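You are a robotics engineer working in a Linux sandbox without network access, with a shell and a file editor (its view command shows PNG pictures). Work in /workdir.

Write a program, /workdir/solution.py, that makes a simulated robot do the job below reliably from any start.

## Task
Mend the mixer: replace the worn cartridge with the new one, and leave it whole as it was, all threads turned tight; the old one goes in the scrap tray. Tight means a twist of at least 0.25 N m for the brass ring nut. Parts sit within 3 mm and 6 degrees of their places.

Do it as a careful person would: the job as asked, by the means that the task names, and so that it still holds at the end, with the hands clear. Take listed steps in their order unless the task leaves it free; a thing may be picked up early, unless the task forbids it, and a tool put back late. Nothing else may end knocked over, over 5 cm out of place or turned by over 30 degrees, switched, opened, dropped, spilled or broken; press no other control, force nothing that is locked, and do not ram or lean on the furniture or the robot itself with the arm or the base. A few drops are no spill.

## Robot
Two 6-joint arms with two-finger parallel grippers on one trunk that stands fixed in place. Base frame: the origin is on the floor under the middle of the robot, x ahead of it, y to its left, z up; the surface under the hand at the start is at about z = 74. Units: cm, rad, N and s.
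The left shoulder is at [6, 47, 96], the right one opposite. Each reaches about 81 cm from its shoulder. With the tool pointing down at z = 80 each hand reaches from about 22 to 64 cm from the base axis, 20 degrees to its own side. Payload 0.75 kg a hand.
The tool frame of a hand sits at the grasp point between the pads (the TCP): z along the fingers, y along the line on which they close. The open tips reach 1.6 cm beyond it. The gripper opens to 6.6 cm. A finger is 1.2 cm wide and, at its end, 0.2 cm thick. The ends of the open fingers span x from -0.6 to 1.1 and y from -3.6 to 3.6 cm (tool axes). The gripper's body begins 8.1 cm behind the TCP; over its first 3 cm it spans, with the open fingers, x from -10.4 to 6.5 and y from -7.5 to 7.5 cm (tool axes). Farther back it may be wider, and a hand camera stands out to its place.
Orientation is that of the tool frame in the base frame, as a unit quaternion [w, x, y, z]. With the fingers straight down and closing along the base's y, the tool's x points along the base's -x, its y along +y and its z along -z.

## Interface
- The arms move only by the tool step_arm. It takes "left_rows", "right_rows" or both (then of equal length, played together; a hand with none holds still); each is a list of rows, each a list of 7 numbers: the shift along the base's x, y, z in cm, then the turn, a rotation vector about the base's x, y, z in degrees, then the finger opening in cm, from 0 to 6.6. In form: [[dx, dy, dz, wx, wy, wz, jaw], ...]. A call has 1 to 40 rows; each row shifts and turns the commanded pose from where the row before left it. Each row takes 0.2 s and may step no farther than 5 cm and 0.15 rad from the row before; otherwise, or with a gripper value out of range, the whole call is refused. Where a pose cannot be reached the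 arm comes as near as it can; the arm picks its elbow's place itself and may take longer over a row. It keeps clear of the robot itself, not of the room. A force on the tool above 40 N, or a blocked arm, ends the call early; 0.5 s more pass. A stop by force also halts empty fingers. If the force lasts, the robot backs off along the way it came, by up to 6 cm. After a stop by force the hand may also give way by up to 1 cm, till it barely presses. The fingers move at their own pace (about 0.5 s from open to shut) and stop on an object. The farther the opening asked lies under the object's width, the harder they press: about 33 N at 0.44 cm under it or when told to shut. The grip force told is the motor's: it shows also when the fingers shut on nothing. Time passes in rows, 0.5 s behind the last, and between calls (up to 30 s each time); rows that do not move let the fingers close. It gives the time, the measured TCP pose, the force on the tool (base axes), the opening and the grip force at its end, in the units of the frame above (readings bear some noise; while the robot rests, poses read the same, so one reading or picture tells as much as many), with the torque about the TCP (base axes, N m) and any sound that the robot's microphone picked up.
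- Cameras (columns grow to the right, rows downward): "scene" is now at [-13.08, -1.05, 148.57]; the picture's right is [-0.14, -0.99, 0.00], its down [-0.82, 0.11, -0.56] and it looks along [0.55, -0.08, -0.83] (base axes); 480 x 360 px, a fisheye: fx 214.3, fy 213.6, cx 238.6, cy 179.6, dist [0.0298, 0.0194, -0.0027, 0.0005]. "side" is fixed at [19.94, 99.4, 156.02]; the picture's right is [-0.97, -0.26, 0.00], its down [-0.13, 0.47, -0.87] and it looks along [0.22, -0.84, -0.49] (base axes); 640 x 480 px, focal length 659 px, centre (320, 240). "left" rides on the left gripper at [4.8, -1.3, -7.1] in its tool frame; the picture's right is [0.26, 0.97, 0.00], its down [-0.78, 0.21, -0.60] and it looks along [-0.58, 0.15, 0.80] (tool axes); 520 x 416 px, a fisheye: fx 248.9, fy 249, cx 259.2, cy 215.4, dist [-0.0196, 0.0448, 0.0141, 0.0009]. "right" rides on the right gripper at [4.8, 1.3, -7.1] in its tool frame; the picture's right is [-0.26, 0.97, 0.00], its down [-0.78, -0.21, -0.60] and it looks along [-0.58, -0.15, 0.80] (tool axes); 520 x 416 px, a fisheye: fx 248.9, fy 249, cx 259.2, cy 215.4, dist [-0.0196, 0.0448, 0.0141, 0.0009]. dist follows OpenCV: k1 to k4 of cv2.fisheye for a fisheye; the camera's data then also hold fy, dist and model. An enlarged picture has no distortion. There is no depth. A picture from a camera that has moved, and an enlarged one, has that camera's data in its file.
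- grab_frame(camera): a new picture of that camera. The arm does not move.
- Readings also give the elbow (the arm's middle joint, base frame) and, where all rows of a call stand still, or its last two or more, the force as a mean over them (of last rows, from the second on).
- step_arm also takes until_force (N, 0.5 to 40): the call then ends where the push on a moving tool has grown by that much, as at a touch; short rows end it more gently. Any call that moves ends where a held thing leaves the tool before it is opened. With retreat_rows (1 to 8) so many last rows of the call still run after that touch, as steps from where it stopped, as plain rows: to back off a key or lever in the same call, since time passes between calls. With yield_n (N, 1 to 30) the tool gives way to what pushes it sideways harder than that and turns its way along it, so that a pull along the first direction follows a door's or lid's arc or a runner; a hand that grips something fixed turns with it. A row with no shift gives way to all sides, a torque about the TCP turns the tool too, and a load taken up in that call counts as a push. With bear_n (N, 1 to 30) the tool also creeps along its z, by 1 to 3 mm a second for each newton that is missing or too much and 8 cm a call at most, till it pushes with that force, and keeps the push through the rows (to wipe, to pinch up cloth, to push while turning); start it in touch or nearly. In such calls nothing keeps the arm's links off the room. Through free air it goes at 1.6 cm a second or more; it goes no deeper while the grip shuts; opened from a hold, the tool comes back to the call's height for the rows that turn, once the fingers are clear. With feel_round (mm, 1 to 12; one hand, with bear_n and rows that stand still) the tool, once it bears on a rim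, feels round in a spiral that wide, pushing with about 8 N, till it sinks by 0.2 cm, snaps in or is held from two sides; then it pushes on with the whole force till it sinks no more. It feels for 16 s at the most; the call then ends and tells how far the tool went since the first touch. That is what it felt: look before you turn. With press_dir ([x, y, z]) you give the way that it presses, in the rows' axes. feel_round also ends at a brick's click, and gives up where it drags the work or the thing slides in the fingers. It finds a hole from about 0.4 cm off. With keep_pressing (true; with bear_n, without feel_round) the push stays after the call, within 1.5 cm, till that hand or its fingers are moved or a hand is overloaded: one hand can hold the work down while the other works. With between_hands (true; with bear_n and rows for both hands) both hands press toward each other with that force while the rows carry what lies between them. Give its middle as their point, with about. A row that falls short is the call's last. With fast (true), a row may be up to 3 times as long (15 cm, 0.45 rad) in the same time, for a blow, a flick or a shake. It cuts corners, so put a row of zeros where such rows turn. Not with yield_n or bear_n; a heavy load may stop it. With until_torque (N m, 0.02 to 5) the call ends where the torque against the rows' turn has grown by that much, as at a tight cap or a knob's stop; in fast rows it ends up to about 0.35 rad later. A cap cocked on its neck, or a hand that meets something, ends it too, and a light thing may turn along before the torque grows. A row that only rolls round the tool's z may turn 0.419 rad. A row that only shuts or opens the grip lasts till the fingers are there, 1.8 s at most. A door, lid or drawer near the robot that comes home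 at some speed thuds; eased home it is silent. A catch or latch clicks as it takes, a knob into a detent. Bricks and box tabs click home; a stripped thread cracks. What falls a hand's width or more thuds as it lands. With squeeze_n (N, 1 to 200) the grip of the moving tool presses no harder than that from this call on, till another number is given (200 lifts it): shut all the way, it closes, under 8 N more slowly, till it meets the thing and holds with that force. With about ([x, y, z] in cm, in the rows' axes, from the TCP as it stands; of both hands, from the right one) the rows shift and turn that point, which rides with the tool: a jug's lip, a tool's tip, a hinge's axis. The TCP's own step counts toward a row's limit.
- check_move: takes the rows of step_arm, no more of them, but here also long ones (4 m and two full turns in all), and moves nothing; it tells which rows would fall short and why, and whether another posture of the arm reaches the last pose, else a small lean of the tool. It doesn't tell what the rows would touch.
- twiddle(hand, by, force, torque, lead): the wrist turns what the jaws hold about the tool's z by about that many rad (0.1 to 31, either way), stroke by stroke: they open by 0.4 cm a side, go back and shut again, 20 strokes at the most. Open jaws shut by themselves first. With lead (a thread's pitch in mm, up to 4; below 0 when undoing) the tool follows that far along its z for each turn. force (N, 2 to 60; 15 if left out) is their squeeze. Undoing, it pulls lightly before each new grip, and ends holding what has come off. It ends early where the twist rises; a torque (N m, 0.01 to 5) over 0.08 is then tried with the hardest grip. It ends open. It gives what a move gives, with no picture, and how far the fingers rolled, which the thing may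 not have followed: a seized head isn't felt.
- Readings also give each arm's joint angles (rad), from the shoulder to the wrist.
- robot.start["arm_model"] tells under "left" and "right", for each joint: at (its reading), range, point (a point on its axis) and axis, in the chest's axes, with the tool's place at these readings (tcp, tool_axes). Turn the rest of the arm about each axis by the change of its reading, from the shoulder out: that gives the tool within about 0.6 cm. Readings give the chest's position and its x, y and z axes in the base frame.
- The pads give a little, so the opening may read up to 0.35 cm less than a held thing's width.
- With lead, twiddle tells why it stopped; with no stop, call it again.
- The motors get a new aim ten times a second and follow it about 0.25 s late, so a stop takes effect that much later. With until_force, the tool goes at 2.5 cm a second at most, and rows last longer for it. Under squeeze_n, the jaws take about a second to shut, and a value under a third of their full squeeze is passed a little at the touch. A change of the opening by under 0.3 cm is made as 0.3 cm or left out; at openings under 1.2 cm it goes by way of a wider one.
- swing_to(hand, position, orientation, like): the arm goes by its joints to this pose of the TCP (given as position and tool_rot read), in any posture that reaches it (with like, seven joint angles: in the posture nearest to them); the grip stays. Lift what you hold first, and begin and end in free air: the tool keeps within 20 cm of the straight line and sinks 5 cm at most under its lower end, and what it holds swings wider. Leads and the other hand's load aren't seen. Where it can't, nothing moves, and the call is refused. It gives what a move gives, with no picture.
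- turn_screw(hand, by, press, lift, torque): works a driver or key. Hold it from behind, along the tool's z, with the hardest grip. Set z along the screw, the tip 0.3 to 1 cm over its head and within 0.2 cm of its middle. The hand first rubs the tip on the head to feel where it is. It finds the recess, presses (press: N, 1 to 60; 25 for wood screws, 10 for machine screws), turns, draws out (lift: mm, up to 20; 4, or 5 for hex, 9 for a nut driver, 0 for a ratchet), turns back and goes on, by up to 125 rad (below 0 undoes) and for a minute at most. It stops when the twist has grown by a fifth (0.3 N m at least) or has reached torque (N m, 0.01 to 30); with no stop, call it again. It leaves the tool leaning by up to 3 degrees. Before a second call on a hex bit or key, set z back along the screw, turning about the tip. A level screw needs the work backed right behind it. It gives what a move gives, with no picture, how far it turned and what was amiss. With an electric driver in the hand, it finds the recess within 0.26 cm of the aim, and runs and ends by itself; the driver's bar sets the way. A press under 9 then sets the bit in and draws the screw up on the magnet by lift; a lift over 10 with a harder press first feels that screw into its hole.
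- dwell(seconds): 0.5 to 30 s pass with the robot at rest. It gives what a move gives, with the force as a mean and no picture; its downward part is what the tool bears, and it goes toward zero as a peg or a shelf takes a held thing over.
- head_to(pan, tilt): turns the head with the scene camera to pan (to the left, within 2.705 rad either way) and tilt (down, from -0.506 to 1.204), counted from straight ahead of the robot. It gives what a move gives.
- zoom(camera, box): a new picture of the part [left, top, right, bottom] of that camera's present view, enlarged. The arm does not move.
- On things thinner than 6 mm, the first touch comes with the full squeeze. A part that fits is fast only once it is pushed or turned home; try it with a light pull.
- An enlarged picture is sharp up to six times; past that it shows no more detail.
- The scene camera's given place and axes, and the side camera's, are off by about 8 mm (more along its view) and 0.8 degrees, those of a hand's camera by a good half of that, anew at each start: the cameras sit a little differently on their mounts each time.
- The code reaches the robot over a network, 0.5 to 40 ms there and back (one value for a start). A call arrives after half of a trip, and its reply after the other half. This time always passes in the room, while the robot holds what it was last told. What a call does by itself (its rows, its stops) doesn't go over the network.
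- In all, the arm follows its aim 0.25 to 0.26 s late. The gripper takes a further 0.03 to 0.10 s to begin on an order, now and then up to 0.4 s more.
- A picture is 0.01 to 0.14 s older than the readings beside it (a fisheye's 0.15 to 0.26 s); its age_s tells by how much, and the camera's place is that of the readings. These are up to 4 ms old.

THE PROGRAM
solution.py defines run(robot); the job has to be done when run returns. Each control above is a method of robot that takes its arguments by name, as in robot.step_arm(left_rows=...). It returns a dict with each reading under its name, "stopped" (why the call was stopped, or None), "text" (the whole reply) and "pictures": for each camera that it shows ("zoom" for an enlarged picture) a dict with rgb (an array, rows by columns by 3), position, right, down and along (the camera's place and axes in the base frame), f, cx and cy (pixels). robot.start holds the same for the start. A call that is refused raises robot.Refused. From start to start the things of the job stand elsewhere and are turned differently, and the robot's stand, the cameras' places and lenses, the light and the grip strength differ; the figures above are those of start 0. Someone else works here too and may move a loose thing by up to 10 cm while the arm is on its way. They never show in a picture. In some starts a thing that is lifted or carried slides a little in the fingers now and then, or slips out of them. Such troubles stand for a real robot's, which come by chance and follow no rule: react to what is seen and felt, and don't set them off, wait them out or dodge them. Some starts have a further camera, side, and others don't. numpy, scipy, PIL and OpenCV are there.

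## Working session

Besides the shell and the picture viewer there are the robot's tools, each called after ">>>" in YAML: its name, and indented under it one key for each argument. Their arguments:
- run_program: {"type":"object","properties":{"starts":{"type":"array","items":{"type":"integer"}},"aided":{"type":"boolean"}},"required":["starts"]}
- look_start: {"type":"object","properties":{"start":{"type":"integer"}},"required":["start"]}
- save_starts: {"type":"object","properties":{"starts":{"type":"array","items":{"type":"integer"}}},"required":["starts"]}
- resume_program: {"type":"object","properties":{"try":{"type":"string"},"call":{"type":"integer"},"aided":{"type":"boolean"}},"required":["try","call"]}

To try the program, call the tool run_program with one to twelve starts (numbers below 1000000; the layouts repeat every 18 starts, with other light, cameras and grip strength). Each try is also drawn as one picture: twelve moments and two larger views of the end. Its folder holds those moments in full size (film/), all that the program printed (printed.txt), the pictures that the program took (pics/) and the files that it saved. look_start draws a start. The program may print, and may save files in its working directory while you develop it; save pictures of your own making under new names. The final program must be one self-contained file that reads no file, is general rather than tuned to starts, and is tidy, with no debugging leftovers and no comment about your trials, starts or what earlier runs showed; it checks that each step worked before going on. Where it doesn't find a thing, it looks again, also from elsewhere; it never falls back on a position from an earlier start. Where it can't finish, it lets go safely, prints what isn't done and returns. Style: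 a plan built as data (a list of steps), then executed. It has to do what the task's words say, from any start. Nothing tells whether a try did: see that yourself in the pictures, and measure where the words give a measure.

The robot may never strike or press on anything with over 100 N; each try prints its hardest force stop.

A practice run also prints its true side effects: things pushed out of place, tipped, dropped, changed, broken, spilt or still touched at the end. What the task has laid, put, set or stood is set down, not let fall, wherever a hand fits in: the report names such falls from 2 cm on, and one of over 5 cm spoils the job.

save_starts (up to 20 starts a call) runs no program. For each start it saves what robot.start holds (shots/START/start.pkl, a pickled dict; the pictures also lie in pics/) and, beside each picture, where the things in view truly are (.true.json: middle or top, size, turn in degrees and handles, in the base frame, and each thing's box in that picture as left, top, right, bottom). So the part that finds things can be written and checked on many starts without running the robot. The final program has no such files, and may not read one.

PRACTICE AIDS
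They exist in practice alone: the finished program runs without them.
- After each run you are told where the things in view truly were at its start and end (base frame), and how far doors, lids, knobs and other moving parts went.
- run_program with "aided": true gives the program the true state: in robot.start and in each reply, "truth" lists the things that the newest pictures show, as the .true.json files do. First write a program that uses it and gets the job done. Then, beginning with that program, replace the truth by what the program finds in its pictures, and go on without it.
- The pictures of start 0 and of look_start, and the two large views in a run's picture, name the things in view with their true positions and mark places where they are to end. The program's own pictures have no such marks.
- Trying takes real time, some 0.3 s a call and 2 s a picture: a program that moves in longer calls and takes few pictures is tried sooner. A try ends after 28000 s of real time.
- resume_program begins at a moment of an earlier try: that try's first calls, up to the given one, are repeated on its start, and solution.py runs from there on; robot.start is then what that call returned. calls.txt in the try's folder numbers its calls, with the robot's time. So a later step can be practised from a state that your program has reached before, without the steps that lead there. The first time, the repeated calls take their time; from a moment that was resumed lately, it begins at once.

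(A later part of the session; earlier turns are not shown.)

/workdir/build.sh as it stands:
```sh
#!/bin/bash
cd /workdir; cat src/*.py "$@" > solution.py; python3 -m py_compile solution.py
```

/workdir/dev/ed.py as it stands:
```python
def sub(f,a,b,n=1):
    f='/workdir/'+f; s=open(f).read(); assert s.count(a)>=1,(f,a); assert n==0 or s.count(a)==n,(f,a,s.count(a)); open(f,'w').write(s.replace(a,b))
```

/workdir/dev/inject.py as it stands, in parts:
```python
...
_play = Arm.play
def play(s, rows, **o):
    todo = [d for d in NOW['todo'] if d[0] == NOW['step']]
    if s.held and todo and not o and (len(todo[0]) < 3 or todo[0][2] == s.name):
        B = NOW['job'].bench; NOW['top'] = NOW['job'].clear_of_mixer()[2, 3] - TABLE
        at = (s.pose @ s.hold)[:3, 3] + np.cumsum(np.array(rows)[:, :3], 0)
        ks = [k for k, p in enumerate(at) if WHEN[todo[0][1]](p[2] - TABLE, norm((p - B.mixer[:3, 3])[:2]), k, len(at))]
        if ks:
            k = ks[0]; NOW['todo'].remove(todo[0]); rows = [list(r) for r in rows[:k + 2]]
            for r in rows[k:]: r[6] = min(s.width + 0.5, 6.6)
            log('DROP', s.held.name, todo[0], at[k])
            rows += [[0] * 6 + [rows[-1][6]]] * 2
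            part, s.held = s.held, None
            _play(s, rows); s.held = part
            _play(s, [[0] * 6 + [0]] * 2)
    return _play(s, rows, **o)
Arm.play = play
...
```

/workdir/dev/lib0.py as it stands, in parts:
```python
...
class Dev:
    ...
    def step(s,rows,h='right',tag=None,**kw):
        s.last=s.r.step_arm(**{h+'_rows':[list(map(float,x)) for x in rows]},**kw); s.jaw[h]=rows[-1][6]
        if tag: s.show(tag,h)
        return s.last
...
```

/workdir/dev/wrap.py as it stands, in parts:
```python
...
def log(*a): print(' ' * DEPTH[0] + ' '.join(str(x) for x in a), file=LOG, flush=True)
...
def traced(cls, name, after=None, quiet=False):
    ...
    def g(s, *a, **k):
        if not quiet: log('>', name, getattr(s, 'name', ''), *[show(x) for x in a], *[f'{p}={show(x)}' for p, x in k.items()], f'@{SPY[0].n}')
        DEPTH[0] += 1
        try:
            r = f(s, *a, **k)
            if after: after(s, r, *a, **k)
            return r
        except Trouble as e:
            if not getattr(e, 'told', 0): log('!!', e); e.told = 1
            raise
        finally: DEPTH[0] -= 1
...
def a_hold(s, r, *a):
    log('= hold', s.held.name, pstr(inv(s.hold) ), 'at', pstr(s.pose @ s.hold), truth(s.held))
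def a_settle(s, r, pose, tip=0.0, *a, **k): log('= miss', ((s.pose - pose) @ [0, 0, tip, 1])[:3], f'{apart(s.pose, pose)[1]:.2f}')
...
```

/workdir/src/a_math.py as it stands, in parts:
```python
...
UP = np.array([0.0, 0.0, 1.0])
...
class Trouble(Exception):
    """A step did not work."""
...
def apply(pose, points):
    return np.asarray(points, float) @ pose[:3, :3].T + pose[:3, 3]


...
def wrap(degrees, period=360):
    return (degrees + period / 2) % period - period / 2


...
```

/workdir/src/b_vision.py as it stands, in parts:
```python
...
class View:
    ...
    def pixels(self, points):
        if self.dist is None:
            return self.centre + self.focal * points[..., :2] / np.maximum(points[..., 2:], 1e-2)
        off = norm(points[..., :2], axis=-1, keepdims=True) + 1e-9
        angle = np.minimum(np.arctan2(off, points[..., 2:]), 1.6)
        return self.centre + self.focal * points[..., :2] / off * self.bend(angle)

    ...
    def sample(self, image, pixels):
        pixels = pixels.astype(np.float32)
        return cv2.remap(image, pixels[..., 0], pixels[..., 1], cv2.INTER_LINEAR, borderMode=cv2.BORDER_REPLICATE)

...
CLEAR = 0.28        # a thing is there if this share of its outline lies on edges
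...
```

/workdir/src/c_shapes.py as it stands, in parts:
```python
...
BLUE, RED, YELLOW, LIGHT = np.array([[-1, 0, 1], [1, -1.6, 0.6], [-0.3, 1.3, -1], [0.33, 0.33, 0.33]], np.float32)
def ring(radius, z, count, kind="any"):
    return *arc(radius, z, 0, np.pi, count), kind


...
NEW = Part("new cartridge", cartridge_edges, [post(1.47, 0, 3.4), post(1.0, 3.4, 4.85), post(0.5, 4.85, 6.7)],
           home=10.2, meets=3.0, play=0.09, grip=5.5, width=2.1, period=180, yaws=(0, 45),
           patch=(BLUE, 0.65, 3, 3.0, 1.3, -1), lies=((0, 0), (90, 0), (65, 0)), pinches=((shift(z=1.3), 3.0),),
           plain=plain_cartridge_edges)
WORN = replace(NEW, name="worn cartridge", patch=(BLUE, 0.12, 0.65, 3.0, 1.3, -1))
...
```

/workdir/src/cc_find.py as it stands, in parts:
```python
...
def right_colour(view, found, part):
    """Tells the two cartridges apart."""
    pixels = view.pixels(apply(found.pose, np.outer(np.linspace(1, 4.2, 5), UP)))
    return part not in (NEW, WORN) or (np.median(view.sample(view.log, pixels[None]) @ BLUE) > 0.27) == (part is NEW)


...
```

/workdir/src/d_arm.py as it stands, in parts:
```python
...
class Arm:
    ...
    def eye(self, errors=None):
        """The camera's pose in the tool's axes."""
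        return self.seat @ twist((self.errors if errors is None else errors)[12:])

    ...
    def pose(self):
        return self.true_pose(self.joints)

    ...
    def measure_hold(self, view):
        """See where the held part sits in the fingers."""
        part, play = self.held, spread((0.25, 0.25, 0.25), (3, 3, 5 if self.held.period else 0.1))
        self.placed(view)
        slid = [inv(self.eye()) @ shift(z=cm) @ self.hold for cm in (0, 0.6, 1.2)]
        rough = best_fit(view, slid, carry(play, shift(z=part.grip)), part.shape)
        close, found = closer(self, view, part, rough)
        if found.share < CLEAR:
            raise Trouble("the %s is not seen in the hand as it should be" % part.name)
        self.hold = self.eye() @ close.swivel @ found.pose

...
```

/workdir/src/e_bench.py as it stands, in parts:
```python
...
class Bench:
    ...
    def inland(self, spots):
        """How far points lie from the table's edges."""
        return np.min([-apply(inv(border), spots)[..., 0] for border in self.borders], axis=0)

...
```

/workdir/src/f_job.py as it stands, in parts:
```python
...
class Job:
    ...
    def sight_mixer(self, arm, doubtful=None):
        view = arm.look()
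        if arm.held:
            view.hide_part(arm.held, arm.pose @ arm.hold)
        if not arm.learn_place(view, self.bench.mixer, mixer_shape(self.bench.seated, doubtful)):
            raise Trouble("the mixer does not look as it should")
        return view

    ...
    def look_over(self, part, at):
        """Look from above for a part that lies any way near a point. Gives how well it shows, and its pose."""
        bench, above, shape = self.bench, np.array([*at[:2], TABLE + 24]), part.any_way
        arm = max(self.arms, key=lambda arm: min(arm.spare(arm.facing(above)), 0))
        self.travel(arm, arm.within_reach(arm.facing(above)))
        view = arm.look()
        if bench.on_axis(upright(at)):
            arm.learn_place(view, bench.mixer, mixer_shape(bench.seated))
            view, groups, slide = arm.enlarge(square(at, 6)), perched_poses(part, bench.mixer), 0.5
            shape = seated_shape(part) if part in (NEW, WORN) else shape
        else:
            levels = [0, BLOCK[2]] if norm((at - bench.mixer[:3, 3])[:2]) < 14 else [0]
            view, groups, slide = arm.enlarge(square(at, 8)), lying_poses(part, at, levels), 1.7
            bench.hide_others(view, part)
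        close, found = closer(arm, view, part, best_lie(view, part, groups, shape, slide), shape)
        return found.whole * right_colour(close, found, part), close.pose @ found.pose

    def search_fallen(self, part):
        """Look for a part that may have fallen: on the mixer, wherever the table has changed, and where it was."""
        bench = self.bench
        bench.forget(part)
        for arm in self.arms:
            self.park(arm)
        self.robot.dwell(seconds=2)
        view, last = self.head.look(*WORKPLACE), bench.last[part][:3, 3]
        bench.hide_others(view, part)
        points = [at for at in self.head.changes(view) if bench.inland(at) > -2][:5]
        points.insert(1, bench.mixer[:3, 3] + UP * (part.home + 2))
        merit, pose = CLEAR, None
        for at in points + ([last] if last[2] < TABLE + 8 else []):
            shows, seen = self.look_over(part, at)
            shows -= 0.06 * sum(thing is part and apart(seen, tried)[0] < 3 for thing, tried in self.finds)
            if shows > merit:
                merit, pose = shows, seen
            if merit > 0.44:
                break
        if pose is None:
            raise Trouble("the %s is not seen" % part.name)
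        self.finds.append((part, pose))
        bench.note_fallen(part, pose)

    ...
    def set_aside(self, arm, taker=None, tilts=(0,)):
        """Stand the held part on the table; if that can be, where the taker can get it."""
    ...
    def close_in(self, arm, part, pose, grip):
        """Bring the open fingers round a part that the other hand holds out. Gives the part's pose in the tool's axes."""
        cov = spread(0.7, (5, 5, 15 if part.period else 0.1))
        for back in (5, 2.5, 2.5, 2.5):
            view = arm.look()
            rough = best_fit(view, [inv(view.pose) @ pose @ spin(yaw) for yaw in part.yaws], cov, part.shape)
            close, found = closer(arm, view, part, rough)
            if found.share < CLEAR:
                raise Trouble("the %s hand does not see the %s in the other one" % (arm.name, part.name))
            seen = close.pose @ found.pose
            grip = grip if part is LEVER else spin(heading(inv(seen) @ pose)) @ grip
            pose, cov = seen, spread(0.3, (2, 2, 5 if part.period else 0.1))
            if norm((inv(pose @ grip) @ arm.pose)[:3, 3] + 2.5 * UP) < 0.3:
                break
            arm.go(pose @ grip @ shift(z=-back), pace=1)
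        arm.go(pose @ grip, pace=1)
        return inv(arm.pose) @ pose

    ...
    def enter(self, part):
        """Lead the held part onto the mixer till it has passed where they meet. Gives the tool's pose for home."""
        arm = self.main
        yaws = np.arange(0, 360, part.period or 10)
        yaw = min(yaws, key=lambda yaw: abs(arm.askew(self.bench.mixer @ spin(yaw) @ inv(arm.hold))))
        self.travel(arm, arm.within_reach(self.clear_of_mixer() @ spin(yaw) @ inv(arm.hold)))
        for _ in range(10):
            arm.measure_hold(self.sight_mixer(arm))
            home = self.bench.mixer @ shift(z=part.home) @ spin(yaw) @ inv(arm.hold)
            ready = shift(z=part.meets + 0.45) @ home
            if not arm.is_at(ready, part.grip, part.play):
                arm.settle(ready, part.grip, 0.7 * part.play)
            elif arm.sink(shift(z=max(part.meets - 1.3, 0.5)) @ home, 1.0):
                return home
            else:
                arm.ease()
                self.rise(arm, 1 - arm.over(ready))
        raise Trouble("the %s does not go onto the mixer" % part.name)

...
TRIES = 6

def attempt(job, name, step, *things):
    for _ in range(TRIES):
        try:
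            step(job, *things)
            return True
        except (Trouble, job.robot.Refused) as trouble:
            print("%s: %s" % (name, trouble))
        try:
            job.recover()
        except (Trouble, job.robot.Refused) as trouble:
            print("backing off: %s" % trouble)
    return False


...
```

```bash
cd /workdir; sed -i 's/old=np.median(.*/old=np.percentile(v.sample(v.log,v.pixels(apply(pose,ring(1.25,2.8,12)[0]))[None])@BLUE,75)/; s/new=np.median(.*/new=np.percentile(v.sample(v.log,v.pixels(apply(pose,ring(1.25,2.2,12)[0]))[None])@BLUE,75)/' /tmp/col.py; python3 /tmp/col.py | head -30
```

```text
new cartridge 249
[[-0.22  0.63  0.66  0.78  0.87  0.92  0.96]
 [-0.26  0.59  0.64  0.74  0.85  0.89  0.93]]
worn cartridge 119
[[-0.29 -0.23 -0.19 -0.14 -0.09 -0.04  0.02]
 [-0.28 -0.25 -0.2  -0.15 -0.09 -0.05  0.08]]
('runs/044_start4/v256.pkl', 'new cartridge', 'worn cartridge', np.float32(0.911989), np.float32(0.8939272))
('runs/044_start4/v320.pkl', 'new cartridge', 'worn cartridge', np.float32(0.91561973), np.float32(0.88605666))
('runs/044_start4/v343.pkl', 'new cartridge', 'worn cartridge', np.float32(-0.21544635), np.float32(-0.19682598))
('runs/044_start4/v353.pkl', 'new cartridge', 'worn cartridge', np.float32(0.9464761), np.float32(0.9303156))
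('runs/044_start4/v364.pkl', 'new cartridge', 'worn cartridge', np.float32(0.88261604), np.float32(0.8741008))
('runs/044_start4/v387.pkl', 'new cartridge', 'worn cartridge', np.float32(-0.21979141), np.float32(-0.25791967))
('runs/044_start4/v411.pkl', 'new cartridge', 'worn cartridge', np.float32(0.91026866), np.float32(0.8892859))
('runs/044_start4/v437.pkl', 'new cartridge', 'worn cartridge', np.float32(-0.2100327), np.float32(-0.1886487))
('runs/044_start4/v524.pkl', 'new cartridge', 'worn cartridge', np.float32(0.846001), np.float32(0.83151615))
('runs/044_start4/v570.pkl', 'new cartridge', 'worn cartridge', np.float32(0.9182681), np.float32(0.8899952))
```

```bash
cd /workdir; cat > /tmp/e1.py <<'E'
exec(open('dev/ed.py').read())
sub('src/cc_find.py','''    pixels = view.pixels(apply(found.pose, np.outer(np.linspace(1, 4.2, 5), UP)))
    return part not in (NEW, WORN) or (np.median(view.sample(view.log, pixels[None]) @ BLUE) > 0.27) == (part is NEW)
''','''    blue = view.sample(view.log, view.pixels(apply(found.pose, ring(1.25, 2.8, 12)[0]))[None]) @ BLUE
    return part not in (NEW, WORN) or (np.percentile(blue, 75) > 0.33) == (part is NEW)
''')
sub('src/f_job.py','''        return found.whole * right_colour(close, found, part), close.pose @ found.pose
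''','''        pose = close.pose @ found.pose
        return found.whole * right_colour(close, found, part) * (bench.inland(pose[:3, 3]) > -0.5), pose
''')
sub('src/f_job.py','if bench.inland(at) > -2][:5]','if bench.inland(at) > -0.5][:5]')
sub('src/d_arm.py','''        """See where the held part sits in the fingers."""''','''        """See where the held part sits in the fingers. True if it is seen there."""''')
sub('src/d_arm.py','''        if found.share < CLEAR:
            raise Trouble("the %s is not seen in the hand as it should be" % part.name)
        self.hold = self.eye() @ close.swivel @ found.pose
''','''        if found.share > CLEAR:
            self.hold = self.eye() @ close.swivel @ found.pose
        return found.share > CLEAR
''')
sub('src/f_job.py','''            arm.measure_hold(self.sight_mixer(arm))
''','''            if not arm.measure_hold(self.sight_mixer(arm)):
                self.set_aside(arm)
                raise Trouble("the %s was not seen in the hand as it should be" % part.name)
''')
sub('src/f_job.py','''def attempt(job, name, step, *things):
    for _ in range(TRIES):
        try:
            step(job, *things)
            return True
        except (Trouble, job.robot.Refused) as trouble:''','''def attempt(job, name, step, *things):
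    troubles = Trouble, job.robot.Refused, ValueError
    for _ in range(TRIES):
        try:
            step(job, *things)
            return True
        except troubles as trouble:''')
sub('src/f_job.py','''        except (Trouble, job.robot.Refused) as trouble:
            print("backing''','''        except troubles as trouble:
            print("backing''')
sub('dev/inject.py',"""rows = [list(r) for r in rows[:k + 2]]""","""rest = rows[k + 2:]; rows = [list(r) for r in rows[:k + 2]]""")
sub('dev/inject.py',"""            _play(s, [[0] * 6 + [0]] * 2)
""","""            reply = _play(s, [[0] * 6 + [0]] * 2)
            return _play(s, rest) if rest else reply
""")
sub('dev/wrap.py',"log('= hold', s.held.name,","log('= hold' if r else '!! unseen hold', s.held.name,")
sub('dev/wrap.py',"""        except Trouble as e:
            if not""","""        except ValueError as e:
            if not getattr(e, 'told', 0): log('!! ValueError', traceback.format_exc()); e.told = 1
            raise
        except Trouble as e:
            if not""")
E
python3 /tmp/e1.py; grep -n "unseen\|not seen in the hand" runs/044_start4/log.txt runs/044_start0/log.txt | head
```

```text
runs/044_start0/log.txt:106:    !! the lever is not seen in the hand as it should be
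runs/044_start0/log.txt:121:    !! the lever is not seen in the hand as it should be
runs/044_start0/log.txt:136:    !! the lever is not seen in the hand as it should be
runs/044_start0/log.txt:151:    !! the lever is not seen in the hand as it should be
runs/044_start0/log.txt:166:    !! the lever is not seen in the hand as it should be
runs/044_start0/log.txt:181:    !! the lever is not seen in the hand as it should be
runs/044_start0/log.txt:198:    !! the lever is not seen in the hand as it should be
runs/044_start0/log.txt:213:    !! the lever is not seen in the hand as it should be
runs/044_start0/log.txt:228:    !! the lever is not seen in the hand as it should be
runs/044_start0/log.txt:243:    !! the lever is not seen in the hand as it should be
```

```bash
cd /workdir; ./build.sh dev/wrap.py && echo ok
```

```text
ok
```

>>> run_program:
  starts: [216,217,218,219,220,221,222,223,224,225,226,227]
  aided: true

```text
start 216: the program ran to its end; ended at 829 s after 540 calls; force stops 0; side effects: none; picture: runs/045_start216/film.png
truly, at the start (base frame, cm): new cartridge middle [54.9, -2.7, 77.4], turned 103.0 degrees; dome cover middle [42.0, -17.0, 87.2], turned -125.0 degrees; mixer lever middle [44.6, -18.8, 91.4], turned -125.0 degrees; scrap tray top [35.1, -5.5, 74.4], turned -173.0 degrees; scrap tray middle [35.1, -5.5, 75.2], turned -173.0 degrees
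truly, at the end (base frame, cm): new cartridge middle [42.0, -17.0, 87.6], turned 54.0 degrees; dome cover middle [42.0, -17.0, 87.2], turned -125.0 degrees; mixer lever middle [44.6, -18.8, 91.4], turned -125.0 degrees; worn cartridge middle [35.3, -5.1, 77.8], turned -118.0 degrees; scrap tray top [35.1, -5.5, 74.4], turned -173.0 degrees
The mixer is mended.

start 217: the program ran to its end; ended at 991 s after 630 calls; force stops 0; side effects: none; picture: runs/045_start217/film.png
truly, at the start (base frame, cm): new cartridge middle [39.6, 12.3, 77.4], turned 63.0 degrees; dome cover middle [37.0, -7.0, 87.2], turned -125.0 degrees; mixer lever middle [39.6, -8.8, 91.4], turned -125.0 degrees; scrap tray top [44.2, 25.9, 74.4], turned -67.0 degrees; scrap tray middle [44.2, 25.9, 75.2], turned -67.0 degrees
truly, at the end (base frame, cm): new cartridge middle [37.0, -7.0, 87.6], turned 54.0 degrees; dome cover middle [37.0, -7.0, 87.2], turned -144.0 degrees; mixer lever middle [39.7, -8.8, 91.4], turned -124.0 degrees; worn cartridge middle [44.2, 26.1, 77.8], turned -32.0 degrees; scrap tray top [44.2, 25.9, 74.4], turned -67.0 degrees; scrap tray middle [44.2, 25.9, 75.2], turned -67.0 degrees
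The mixer is mended.

start 218: the program ran to its end; ended at 1133 s after 677 calls; force stops 0; side effects: none; picture: runs/045_start218/film.png
truly, at the start (base frame, cm): new cartridge middle [37.5, 15.6, 77.4], turned 39.0 degrees; dome cover middle [42.0, -7.0, 87.2], turned -125.0 degrees; mixer lever middle [44.6, -8.8, 91.4], turned -125.0 degrees; scrap tray top [51.9, 14.5, 74.4], turned 75.0 degrees; scrap tray middle [51.9, 14.5, 75.2], turned 75.0 degrees
truly, at the end (base frame, cm): new cartridge middle [42.0, -7.0, 87.6], turned -124.0 degrees; dome cover middle [42.0, -7.0, 87.2], turned -121.0 degrees; mixer lever middle [44.6, -8.8, 91.4], turned -124.0 degrees; worn cartridge middle [51.8, 14.3, 77.8], turned -1.0 degrees; scrap tray top [51.9, 14.5, 74.4], turned 75.0 degrees
The mixer is mended.

start 219: the program ran to its end; ended at 996 s after 597 calls; force stops 0; side effects: none; picture: runs/045_start219/film.png
truly, at the start (base frame, cm): new cartridge middle [39.1, 6.5, 77.4], turned -81.0 degrees; dome cover middle [47.0, -12.0, 87.2], turned -125.0 degrees; mixer lever middle [49.6, -13.8, 91.4], turned -125.0 degrees; scrap tray top [55.6, 17.9, 74.4], turned 94.0 degrees; scrap tray middle [55.6, 17.9, 75.2], turned 94.0 degrees
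truly, at the end (base frame, cm): new cartridge middle [47.0, -12.0, 87.6], turned -125.0 degrees; dome cover middle [47.0, -12.0, 87.2], turned -140.0 degrees; mixer lever middle [36.0, -19.3, 75.9], turned -146.0 degrees; worn cartridge middle [55.2, 17.4, 77.8], turned -75.0 degrees; scrap tray top [55.6, 17.9, 74.4], turned 94.0 degrees
press the lever on: the right hand cannot get at the lever
press the lever on: the right hand cannot get at the lever
press the lever on: the right hand cannot get at the lever
press the lever on: the right hand cannot get at the lever
press the lever on: the right hand cannot get at the lever
press the lever on: the right hand cannot get at the lever
Not done: press the lever on

start 220: the program ran to its end; ended at 988 s after 601 calls; force stops 0; side effects: none; picture: runs/045_start220/film.png
truly, at the start (base frame, cm): new cartridge middle [33.8, 0.0, 77.4], turned -139.0 degrees; dome cover middle [42.0, -12.0, 87.2], turned -125.0 degrees; mixer lever middle [44.6, -13.8, 91.4], turned -125.0 degrees; scrap tray top [48.1, 7.8, 74.4], turned -122.0 degrees; scrap tray middle [48.1, 7.8, 75.2], turned -122.0 degrees
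truly, at the end (base frame, cm): new cartridge middle [42.0, -12.0, 87.6], turned -125.0 degrees; dome cover middle [42.0, -12.0, 87.2], turned -140.0 degrees; mixer lever middle [44.6, -13.8, 91.4], turned -125.0 degrees; worn cartridge middle [48.5, 8.2, 77.8], turned -46.0 degrees; scrap tray top [48.1, 7.8, 74.4], turned -122.0 degrees
press the lever on: the lever slipped out of the hand
The mixer is mended.

start 221: the program ran to its end; ended at 1160 s after 700 calls; force stops 0; side effects: none; picture: runs/045_start221/film.png
truly, at the start (base frame, cm): new cartridge middle [32.0, 11.2, 77.4], turned -74.0 degrees; dome cover middle [37.0, -7.0, 87.2], turned -125.0 degrees; mixer lever middle [39.6, -8.8, 91.4], turned -125.0 degrees; scrap tray top [45.5, 16.5, 74.4], turned 46.0 degrees; scrap tray middle [45.5, 16.5, 75.2], turned 46.0 degrees
truly, at the end (base frame, cm): new cartridge middle [37.0, -7.0, 87.6], turned -123.0 degrees; brass ring nut middle [37.0, -7.0, 87.2], turned 52.0 degrees; dome cover middle [37.0, -7.0, 87.2], turned -125.0 degrees; mixer lever middle [39.7, -8.8, 91.4], turned -124.0 degrees; worn cartridge middle [45.5, 16.3, 77.8], turned -46.0 degrees; scrap tray top [45.5, 16.5, 74.4], turned 46.0 degrees; dome nut middle [51.0, 62.0, 75.0], turned 90.0 degrees; fork grid middle [58.5, -48.0, 75.3], turned 0.0 degrees; fork grid middle [58.5, -35.5, 75.3], turned 0.0 degrees
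The mixer is mended.

start 222: the program ran to its end; ended at 1477 s after 889 calls; force stops 0; side effects: none; picture: runs/045_start222/film.png
truly, at the start (base frame, cm): new cartridge middle [56.8, -3.6, 77.4], turned 146.0 degrees; dome cover middle [47.0, -22.0, 87.2], turned -125.0 degrees; mixer lever middle [49.6, -23.8, 91.4], turned -125.0 degrees; scrap tray top [45.5, 9.1, 74.4], turned -83.0 degrees; scrap tray middle [45.5, 9.1, 75.2], turned -83.0 degrees
truly, at the end (base frame, cm): new cartridge middle [47.0, -22.0, 87.6], turned 56.0 degrees; brass ring nut middle [47.0, -22.0, 87.2], turned -47.0 degrees; dome cover middle [47.0, -22.0, 87.2], turned -137.0 degrees; mixer lever middle [49.6, -23.9, 91.4], turned -125.0 degrees; worn cartridge middle [45.8, 8.9, 77.8], turned -75.0 degrees; scrap tray top [45.5, 9.1, 74.4], turned -83.0 degrees
put the worn cartridge in the scrap tray: the worn cartridge slipped out of the hand
put the new cartridge in: the new cartridge slipped out of the hand
put the new cartridge in: the cartridge's lugs do not go into the notches
put the new cartridge in: the new cartridge slipped out of the hand
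The mixer is mended.

start 223: the program ran to its end; ended at 818 s after 515 calls; force stops 0; side effects: none; picture: runs/045_start223/film.png
truly, at the start (base frame, cm): new cartridge middle [28.6, -12.2, 77.4], turned -22.0 degrees; dome cover middle [42.0, -17.0, 87.2], turned -125.0 degrees; mixer lever middle [44.6, -18.8, 91.4], turned -125.0 degrees; scrap tray top [33.5, -1.4, 74.4], turned 113.0 degrees; scrap tray middle [33.5, -1.4, 75.2], turned 113.0 degrees; tap leaflet middle [61.6, 16.5, 87.3], turned -91.0 degrees
truly, at the end (base frame, cm): new cartridge middle [42.0, -17.0, 87.6], turned -125.0 degrees; dome cover middle [42.0, -17.0, 87.2], turned -128.0 degrees; mixer lever middle [44.7, -18.8, 91.4], turned -124.0 degrees; worn cartridge middle [34.0, -2.1, 77.8], turned -104.0 degrees; scrap tray top [33.5, -1.4, 74.4], turned 113.0 degrees; ring burr middle [56.0, 59.5, 75.0], turned -90.0 degrees
The mixer is mended.

start 224: the program ran to its end; ended at 973 s after 612 calls; force stops 0; side effects: none; picture: runs/045_start224/film.png
truly, at the start (base frame, cm): new cartridge middle [52.0, 5.7, 77.4], turned -135.0 degrees; dome cover middle [42.0, -12.0, 87.2], turned -125.0 degrees; mixer lever middle [44.6, -13.8, 91.4], turned -125.0 degrees; scrap tray top [39.8, 26.1, 74.4], turned -90.0 degrees; scrap tray middle [39.8, 26.1, 75.2], turned -90.0 degrees
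truly, at the end (base frame, cm): new cartridge middle [42.0, -12.0, 87.6], turned -125.0 degrees; dome cover middle [42.0, -12.0, 87.2], turned -121.0 degrees; mixer lever middle [44.6, -13.9, 91.4], turned -125.0 degrees; worn cartridge middle [39.4, 26.5, 77.8], turned -47.0 degrees; scrap tray top [39.8, 26.1, 74.4], turned -90.0 degrees; scrap tray middle [39.8, 26.1, 75.2], turned -90.0 degrees
The mixer is mended.

start 225: the program ran to its end; ended at 775 s after 463 calls; force stops 0; side effects: none; picture: runs/045_start225/film.png
truly, at the start (base frame, cm): new cartridge middle [47.6, -2.9, 77.4], turned 107.0 degrees; dome cover middle [47.0, -17.0, 87.2], turned -125.0 degrees; mixer lever middle [49.6, -18.8, 91.4], turned -125.0 degrees; scrap tray top [51.5, 9.3, 74.4], turned -88.0 degrees; scrap tray middle [51.5, 9.3, 75.2], turned -88.0 degrees
truly, at the end (base frame, cm): new cartridge middle [47.0, -17.0, 87.6], turned 57.0 degrees; brass ring nut middle [39.2, -11.8, 75.0], turned 96.0 degrees; dome cover middle [37.9, -6.2, 76.0], turned -105.0 degrees; mixer lever middle [36.2, -31.7, 75.9], turned -150.0 degrees; worn cartridge middle [50.4, 10.2, 77.8], turned -92.0 degrees; scrap tray top [51.5, 9.3, 74.4], turned -88.0 degrees
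screw the ring nut on: the right hand cannot get at the ring nut
screw the ring nut on: the right hand cannot get at the ring nut
screw the ring nut on: the right hand cannot get at the ring nut
screw the ring nut on: the right hand cannot get at the ring nut
screw the ring nut on: the right hand cannot get at the ring nut
screw the ring nut on: the right hand cannot get at the ring nut
Not done: screw the ring nut on; press the dome cover on; press the lever on

start 226: the program ran to its end; ended at 888 s after 556 calls; force stops 0; side effects: none; picture: runs/045_start226/film.png
truly, at the start (base frame, cm): new cartridge middle [30.4, -2.9, 77.4], turned -35.0 degrees; dome cover middle [42.0, -7.0, 87.2], turned -125.0 degrees; mixer lever middle [44.6, -8.8, 91.4], turned -125.0 degrees; scrap tray top [33.8, 15.6, 74.4], turned 158.0 degrees; scrap tray middle [33.8, 15.6, 75.2], turned 158.0 degrees
truly, at the end (base frame, cm): new cartridge middle [42.0, -7.0, 87.6], turned -125.0 degrees; brass ring nut middle [42.0, -7.0, 87.2], turned 40.0 degrees; dome cover middle [42.0, -7.0, 87.2], turned -160.0 degrees; mixer lever middle [44.7, -8.8, 91.4], turned -123.0 degrees; worn cartridge middle [33.9, 15.6, 77.8], turned -31.0 degrees; scrap tray top [33.8, 15.6, 74.4], turned 158.0 degrees; scrap tray middle [33.8, 15.6, 75.2], turned 158.0 degrees
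The mixer is mended.

start 227: the program ran to its end; ended at 878 s after 584 calls; force stops 0; side effects: none; picture: runs/045_start227/film.png
truly, at the start (base frame, cm): new cartridge middle [27.2, 0.8, 77.4], turned -165.0 degrees; dome cover middle [37.0, -12.0, 87.2], turned -125.0 degrees; mixer lever middle [39.6, -13.8, 91.4], turned -125.0 degrees; scrap tray top [38.4, 26.7, 74.4], turned -80.0 degrees; fork grid middle [58.5, -40.5, 75.3], turned 0.0 degrees; scrap tray middle [38.4, 26.7, 75.2], turned -80.0 degrees; tap leaflet middle [61.6, 10.3, 87.3], turned -75.0 degrees; fork grid middle [58.5, -53.0, 75.3], turned 0.0 degrees
truly, at the end (base frame, cm): new cartridge middle [37.0, -12.0, 87.6], turned -126.0 degrees; dome cover middle [37.0, -12.0, 87.2], turned -123.0 degrees; mixer lever middle [39.6, -13.9, 91.4], turned -125.0 degrees; worn cartridge middle [38.8, 26.3, 77.8], turned -47.0 degrees; scrap tray top [38.4, 26.7, 74.4], turned -80.0 degrees; scrap tray middle [38.4, 26.7, 75.2], turned -80.0 degrees; dome nut middle [51.0, 57.0, 75.0], turned 90.0 degrees; ring burr middle [51.0, 64.5, 75.0], turned -90.0 degrees
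The mixer is mended.
```

```bash
cd /workdir; for r in 219 225; do echo "== $r"; grep -n "====" runs/045_start$r/log.txt | tail -12 | cut -c1-80 | uniq -f2 | head -12; grep -n "!!" runs/045_start$r/log.txt | head -3; done; grep -n -B25 -m1 "!!" runs/045_start219/log.txt | cut -c1-220
```

```text
== 219
16:==== 2 find the scrap tray @9 t=8.7
27:==== 3 calibrate the hands @12 t=8.7
73:==== 4 take the lever off @38 t=62.8
135:==== 5 take the dome cover off @69 t=105.7
204:==== 6 take the ring nut off @107 t=172.6
351:==== 7 put the worn cartridge in the scrap tray @200 t=352.5
502:==== 8 put the new cartridge in @278 t=481.5
676:==== 9 screw the ring nut on @365 t=598.7
881:==== 10 press the dome cover on @485 t=805.9
978:==== 11 press the lever on @534 t=862.4
1172:==== 12 take the hands away @596 t=990.9
1175:==== end @597 t=995.8
1007:    !! the right hand cannot get at the lever
1018:      !! the right hand cannot get at the lever
1055:      !! the right hand cannot get at the lever
== 225
1:==== 0 find the mixer @0 t=0
9:==== 1 find the new cartridge @7 t=8.5
16:==== 2 find the scrap tray @9 t=8.5
25:==== 3 calibrate the hands @11 t=8.5
67:==== 4 take the lever off @33 t=58.7
128:==== 5 take the dome cover off @63 t=97.7
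204:==== 6 take the ring nut off @105 t=170.9
347:==== 7 put the worn cartridge in the scrap tray @194 t=334.7
499:==== 8 put the new cartridge in @272 t=458.4
691:==== 9 screw the ring nut on @373 t=600.0
1046:==== 12 take the hands away @462 t=768.6
1049:==== end @463 t=774.8
707:    !! the right hand cannot get at the ring nut
718:      !! the right hand cannot get at the ring nut
763:      !! the right hand cannot get at the ring nut
982-  > pick_up  right lever (0,) @534
983-   > reach_for  right lever (0,) @534
984-    > travel  right [ 33.29 -24.77  81.6 ] z[0. 0.] yaw 119.9 6.30 @534
985-     #535 r n16 d[-13.56 -11.84 -10.  ] w[  5.   3. -99.]  t=867.4 p=[33.66, -23.32, 82.5] F=[1.5, 2.2, 4.5] Tz=0.07 gap=6.27 gf=0.0 
986-    > sight_again  right lever @535
987-     > sight  right lever @535
988-      #536 dwel gap=6.27,4.26 
989-      #537 dwel gap=6.27,4.26 
990-      fit v538 lever n144 sc110 sh0.76 wh0.73 d[ 0.08 -0.1  -0.11] [-0.2 -0.4  4.2]
991-      fit v539 lever n144 sc101 sh0.71 wh0.68 d[0.   0.01 0.05] [-0.1  0.1 -0.6]
992-      = sight lever [ 33.17 -24.19  74.  ] z[0. 0.] yaw -59.8 <true#539 [35.5, -25.8, 75.9] foot 74.0 yaw -60.0 tilt 0>
993-    > settle right [ 33.29 -24.41  79.  ] z[0. 0.] yaw 120.2 within=0.08 @539
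994-     #540 r n1 d[ 0.27  1.5  -0.41] w[ 0.7 -1.7  1.6]  t=871.0 p=[33.5, -22.25, 81.56] F=[-6.8, -6.6, 3.6] Tz=-0.06 gap=6.27 gf=0.1 
995-     #541 r n7 d[ 0.19 -0.78 -2.69] w[-0.5  0.1 -0.7]  t=872.9 p=[33.93, -22.42, 79.3] F=[3.0, 2.3, 5.4] Tz=-0.09 gap=6.27 gf=0.1 
996-     #542 r n9 d[-0.07 -0.17 -0.23] w[-0.2  0.3 -0.1]  t=875.2 p=[34.04, -22.6, 79.07] F=[2.0, 2.5, 4.9] Tz=-0.07 gap=6.27 gf=0.0 
997-     #543 r n9 d[-0.16 -0.01 -0.02] w[-0.2  0.1  0.1]  t=877.6 p=[33.82, -22.58, 79.08] F=[1.7, 2.4, 4.8] Tz=-0.04 gap=6.27 gf=0.0 
998-     = miss [-0.04  0.02  0.03] 0.10
999-    > sight_again  right lever @543
1000-     > sight  right lever @543
1001-      #544 dwel gap=6.27,4.26 
1002-      #545 dwel gap=6.27,4.26 
1003-      fit v546 lever n142 sc6 sh0.06 wh0.05 d[-1.1   1.04 -0.03] [-0.2 -0.1 -0. ]
1004-      fit v546 lever n98 sc81 sh0.83 wh0.77 d[-0.07  0.03 -0.03] [-0.1 -0.6  0.2]
1005-      fit v547 lever n119 sc100 sh0.84 wh0.78 d[-0.01 -0.    0.01] [0.1 0.3 0.2]
1006-      = sight lever [ 33.45 -17.78  74.  ] z[0. 0.] yaw -56.0 <true#547 [36.0, -19.3, 75.9] foot 74.0 yaw -56.0 tilt 0>
1007:    !! the right hand cannot get at the lever
```

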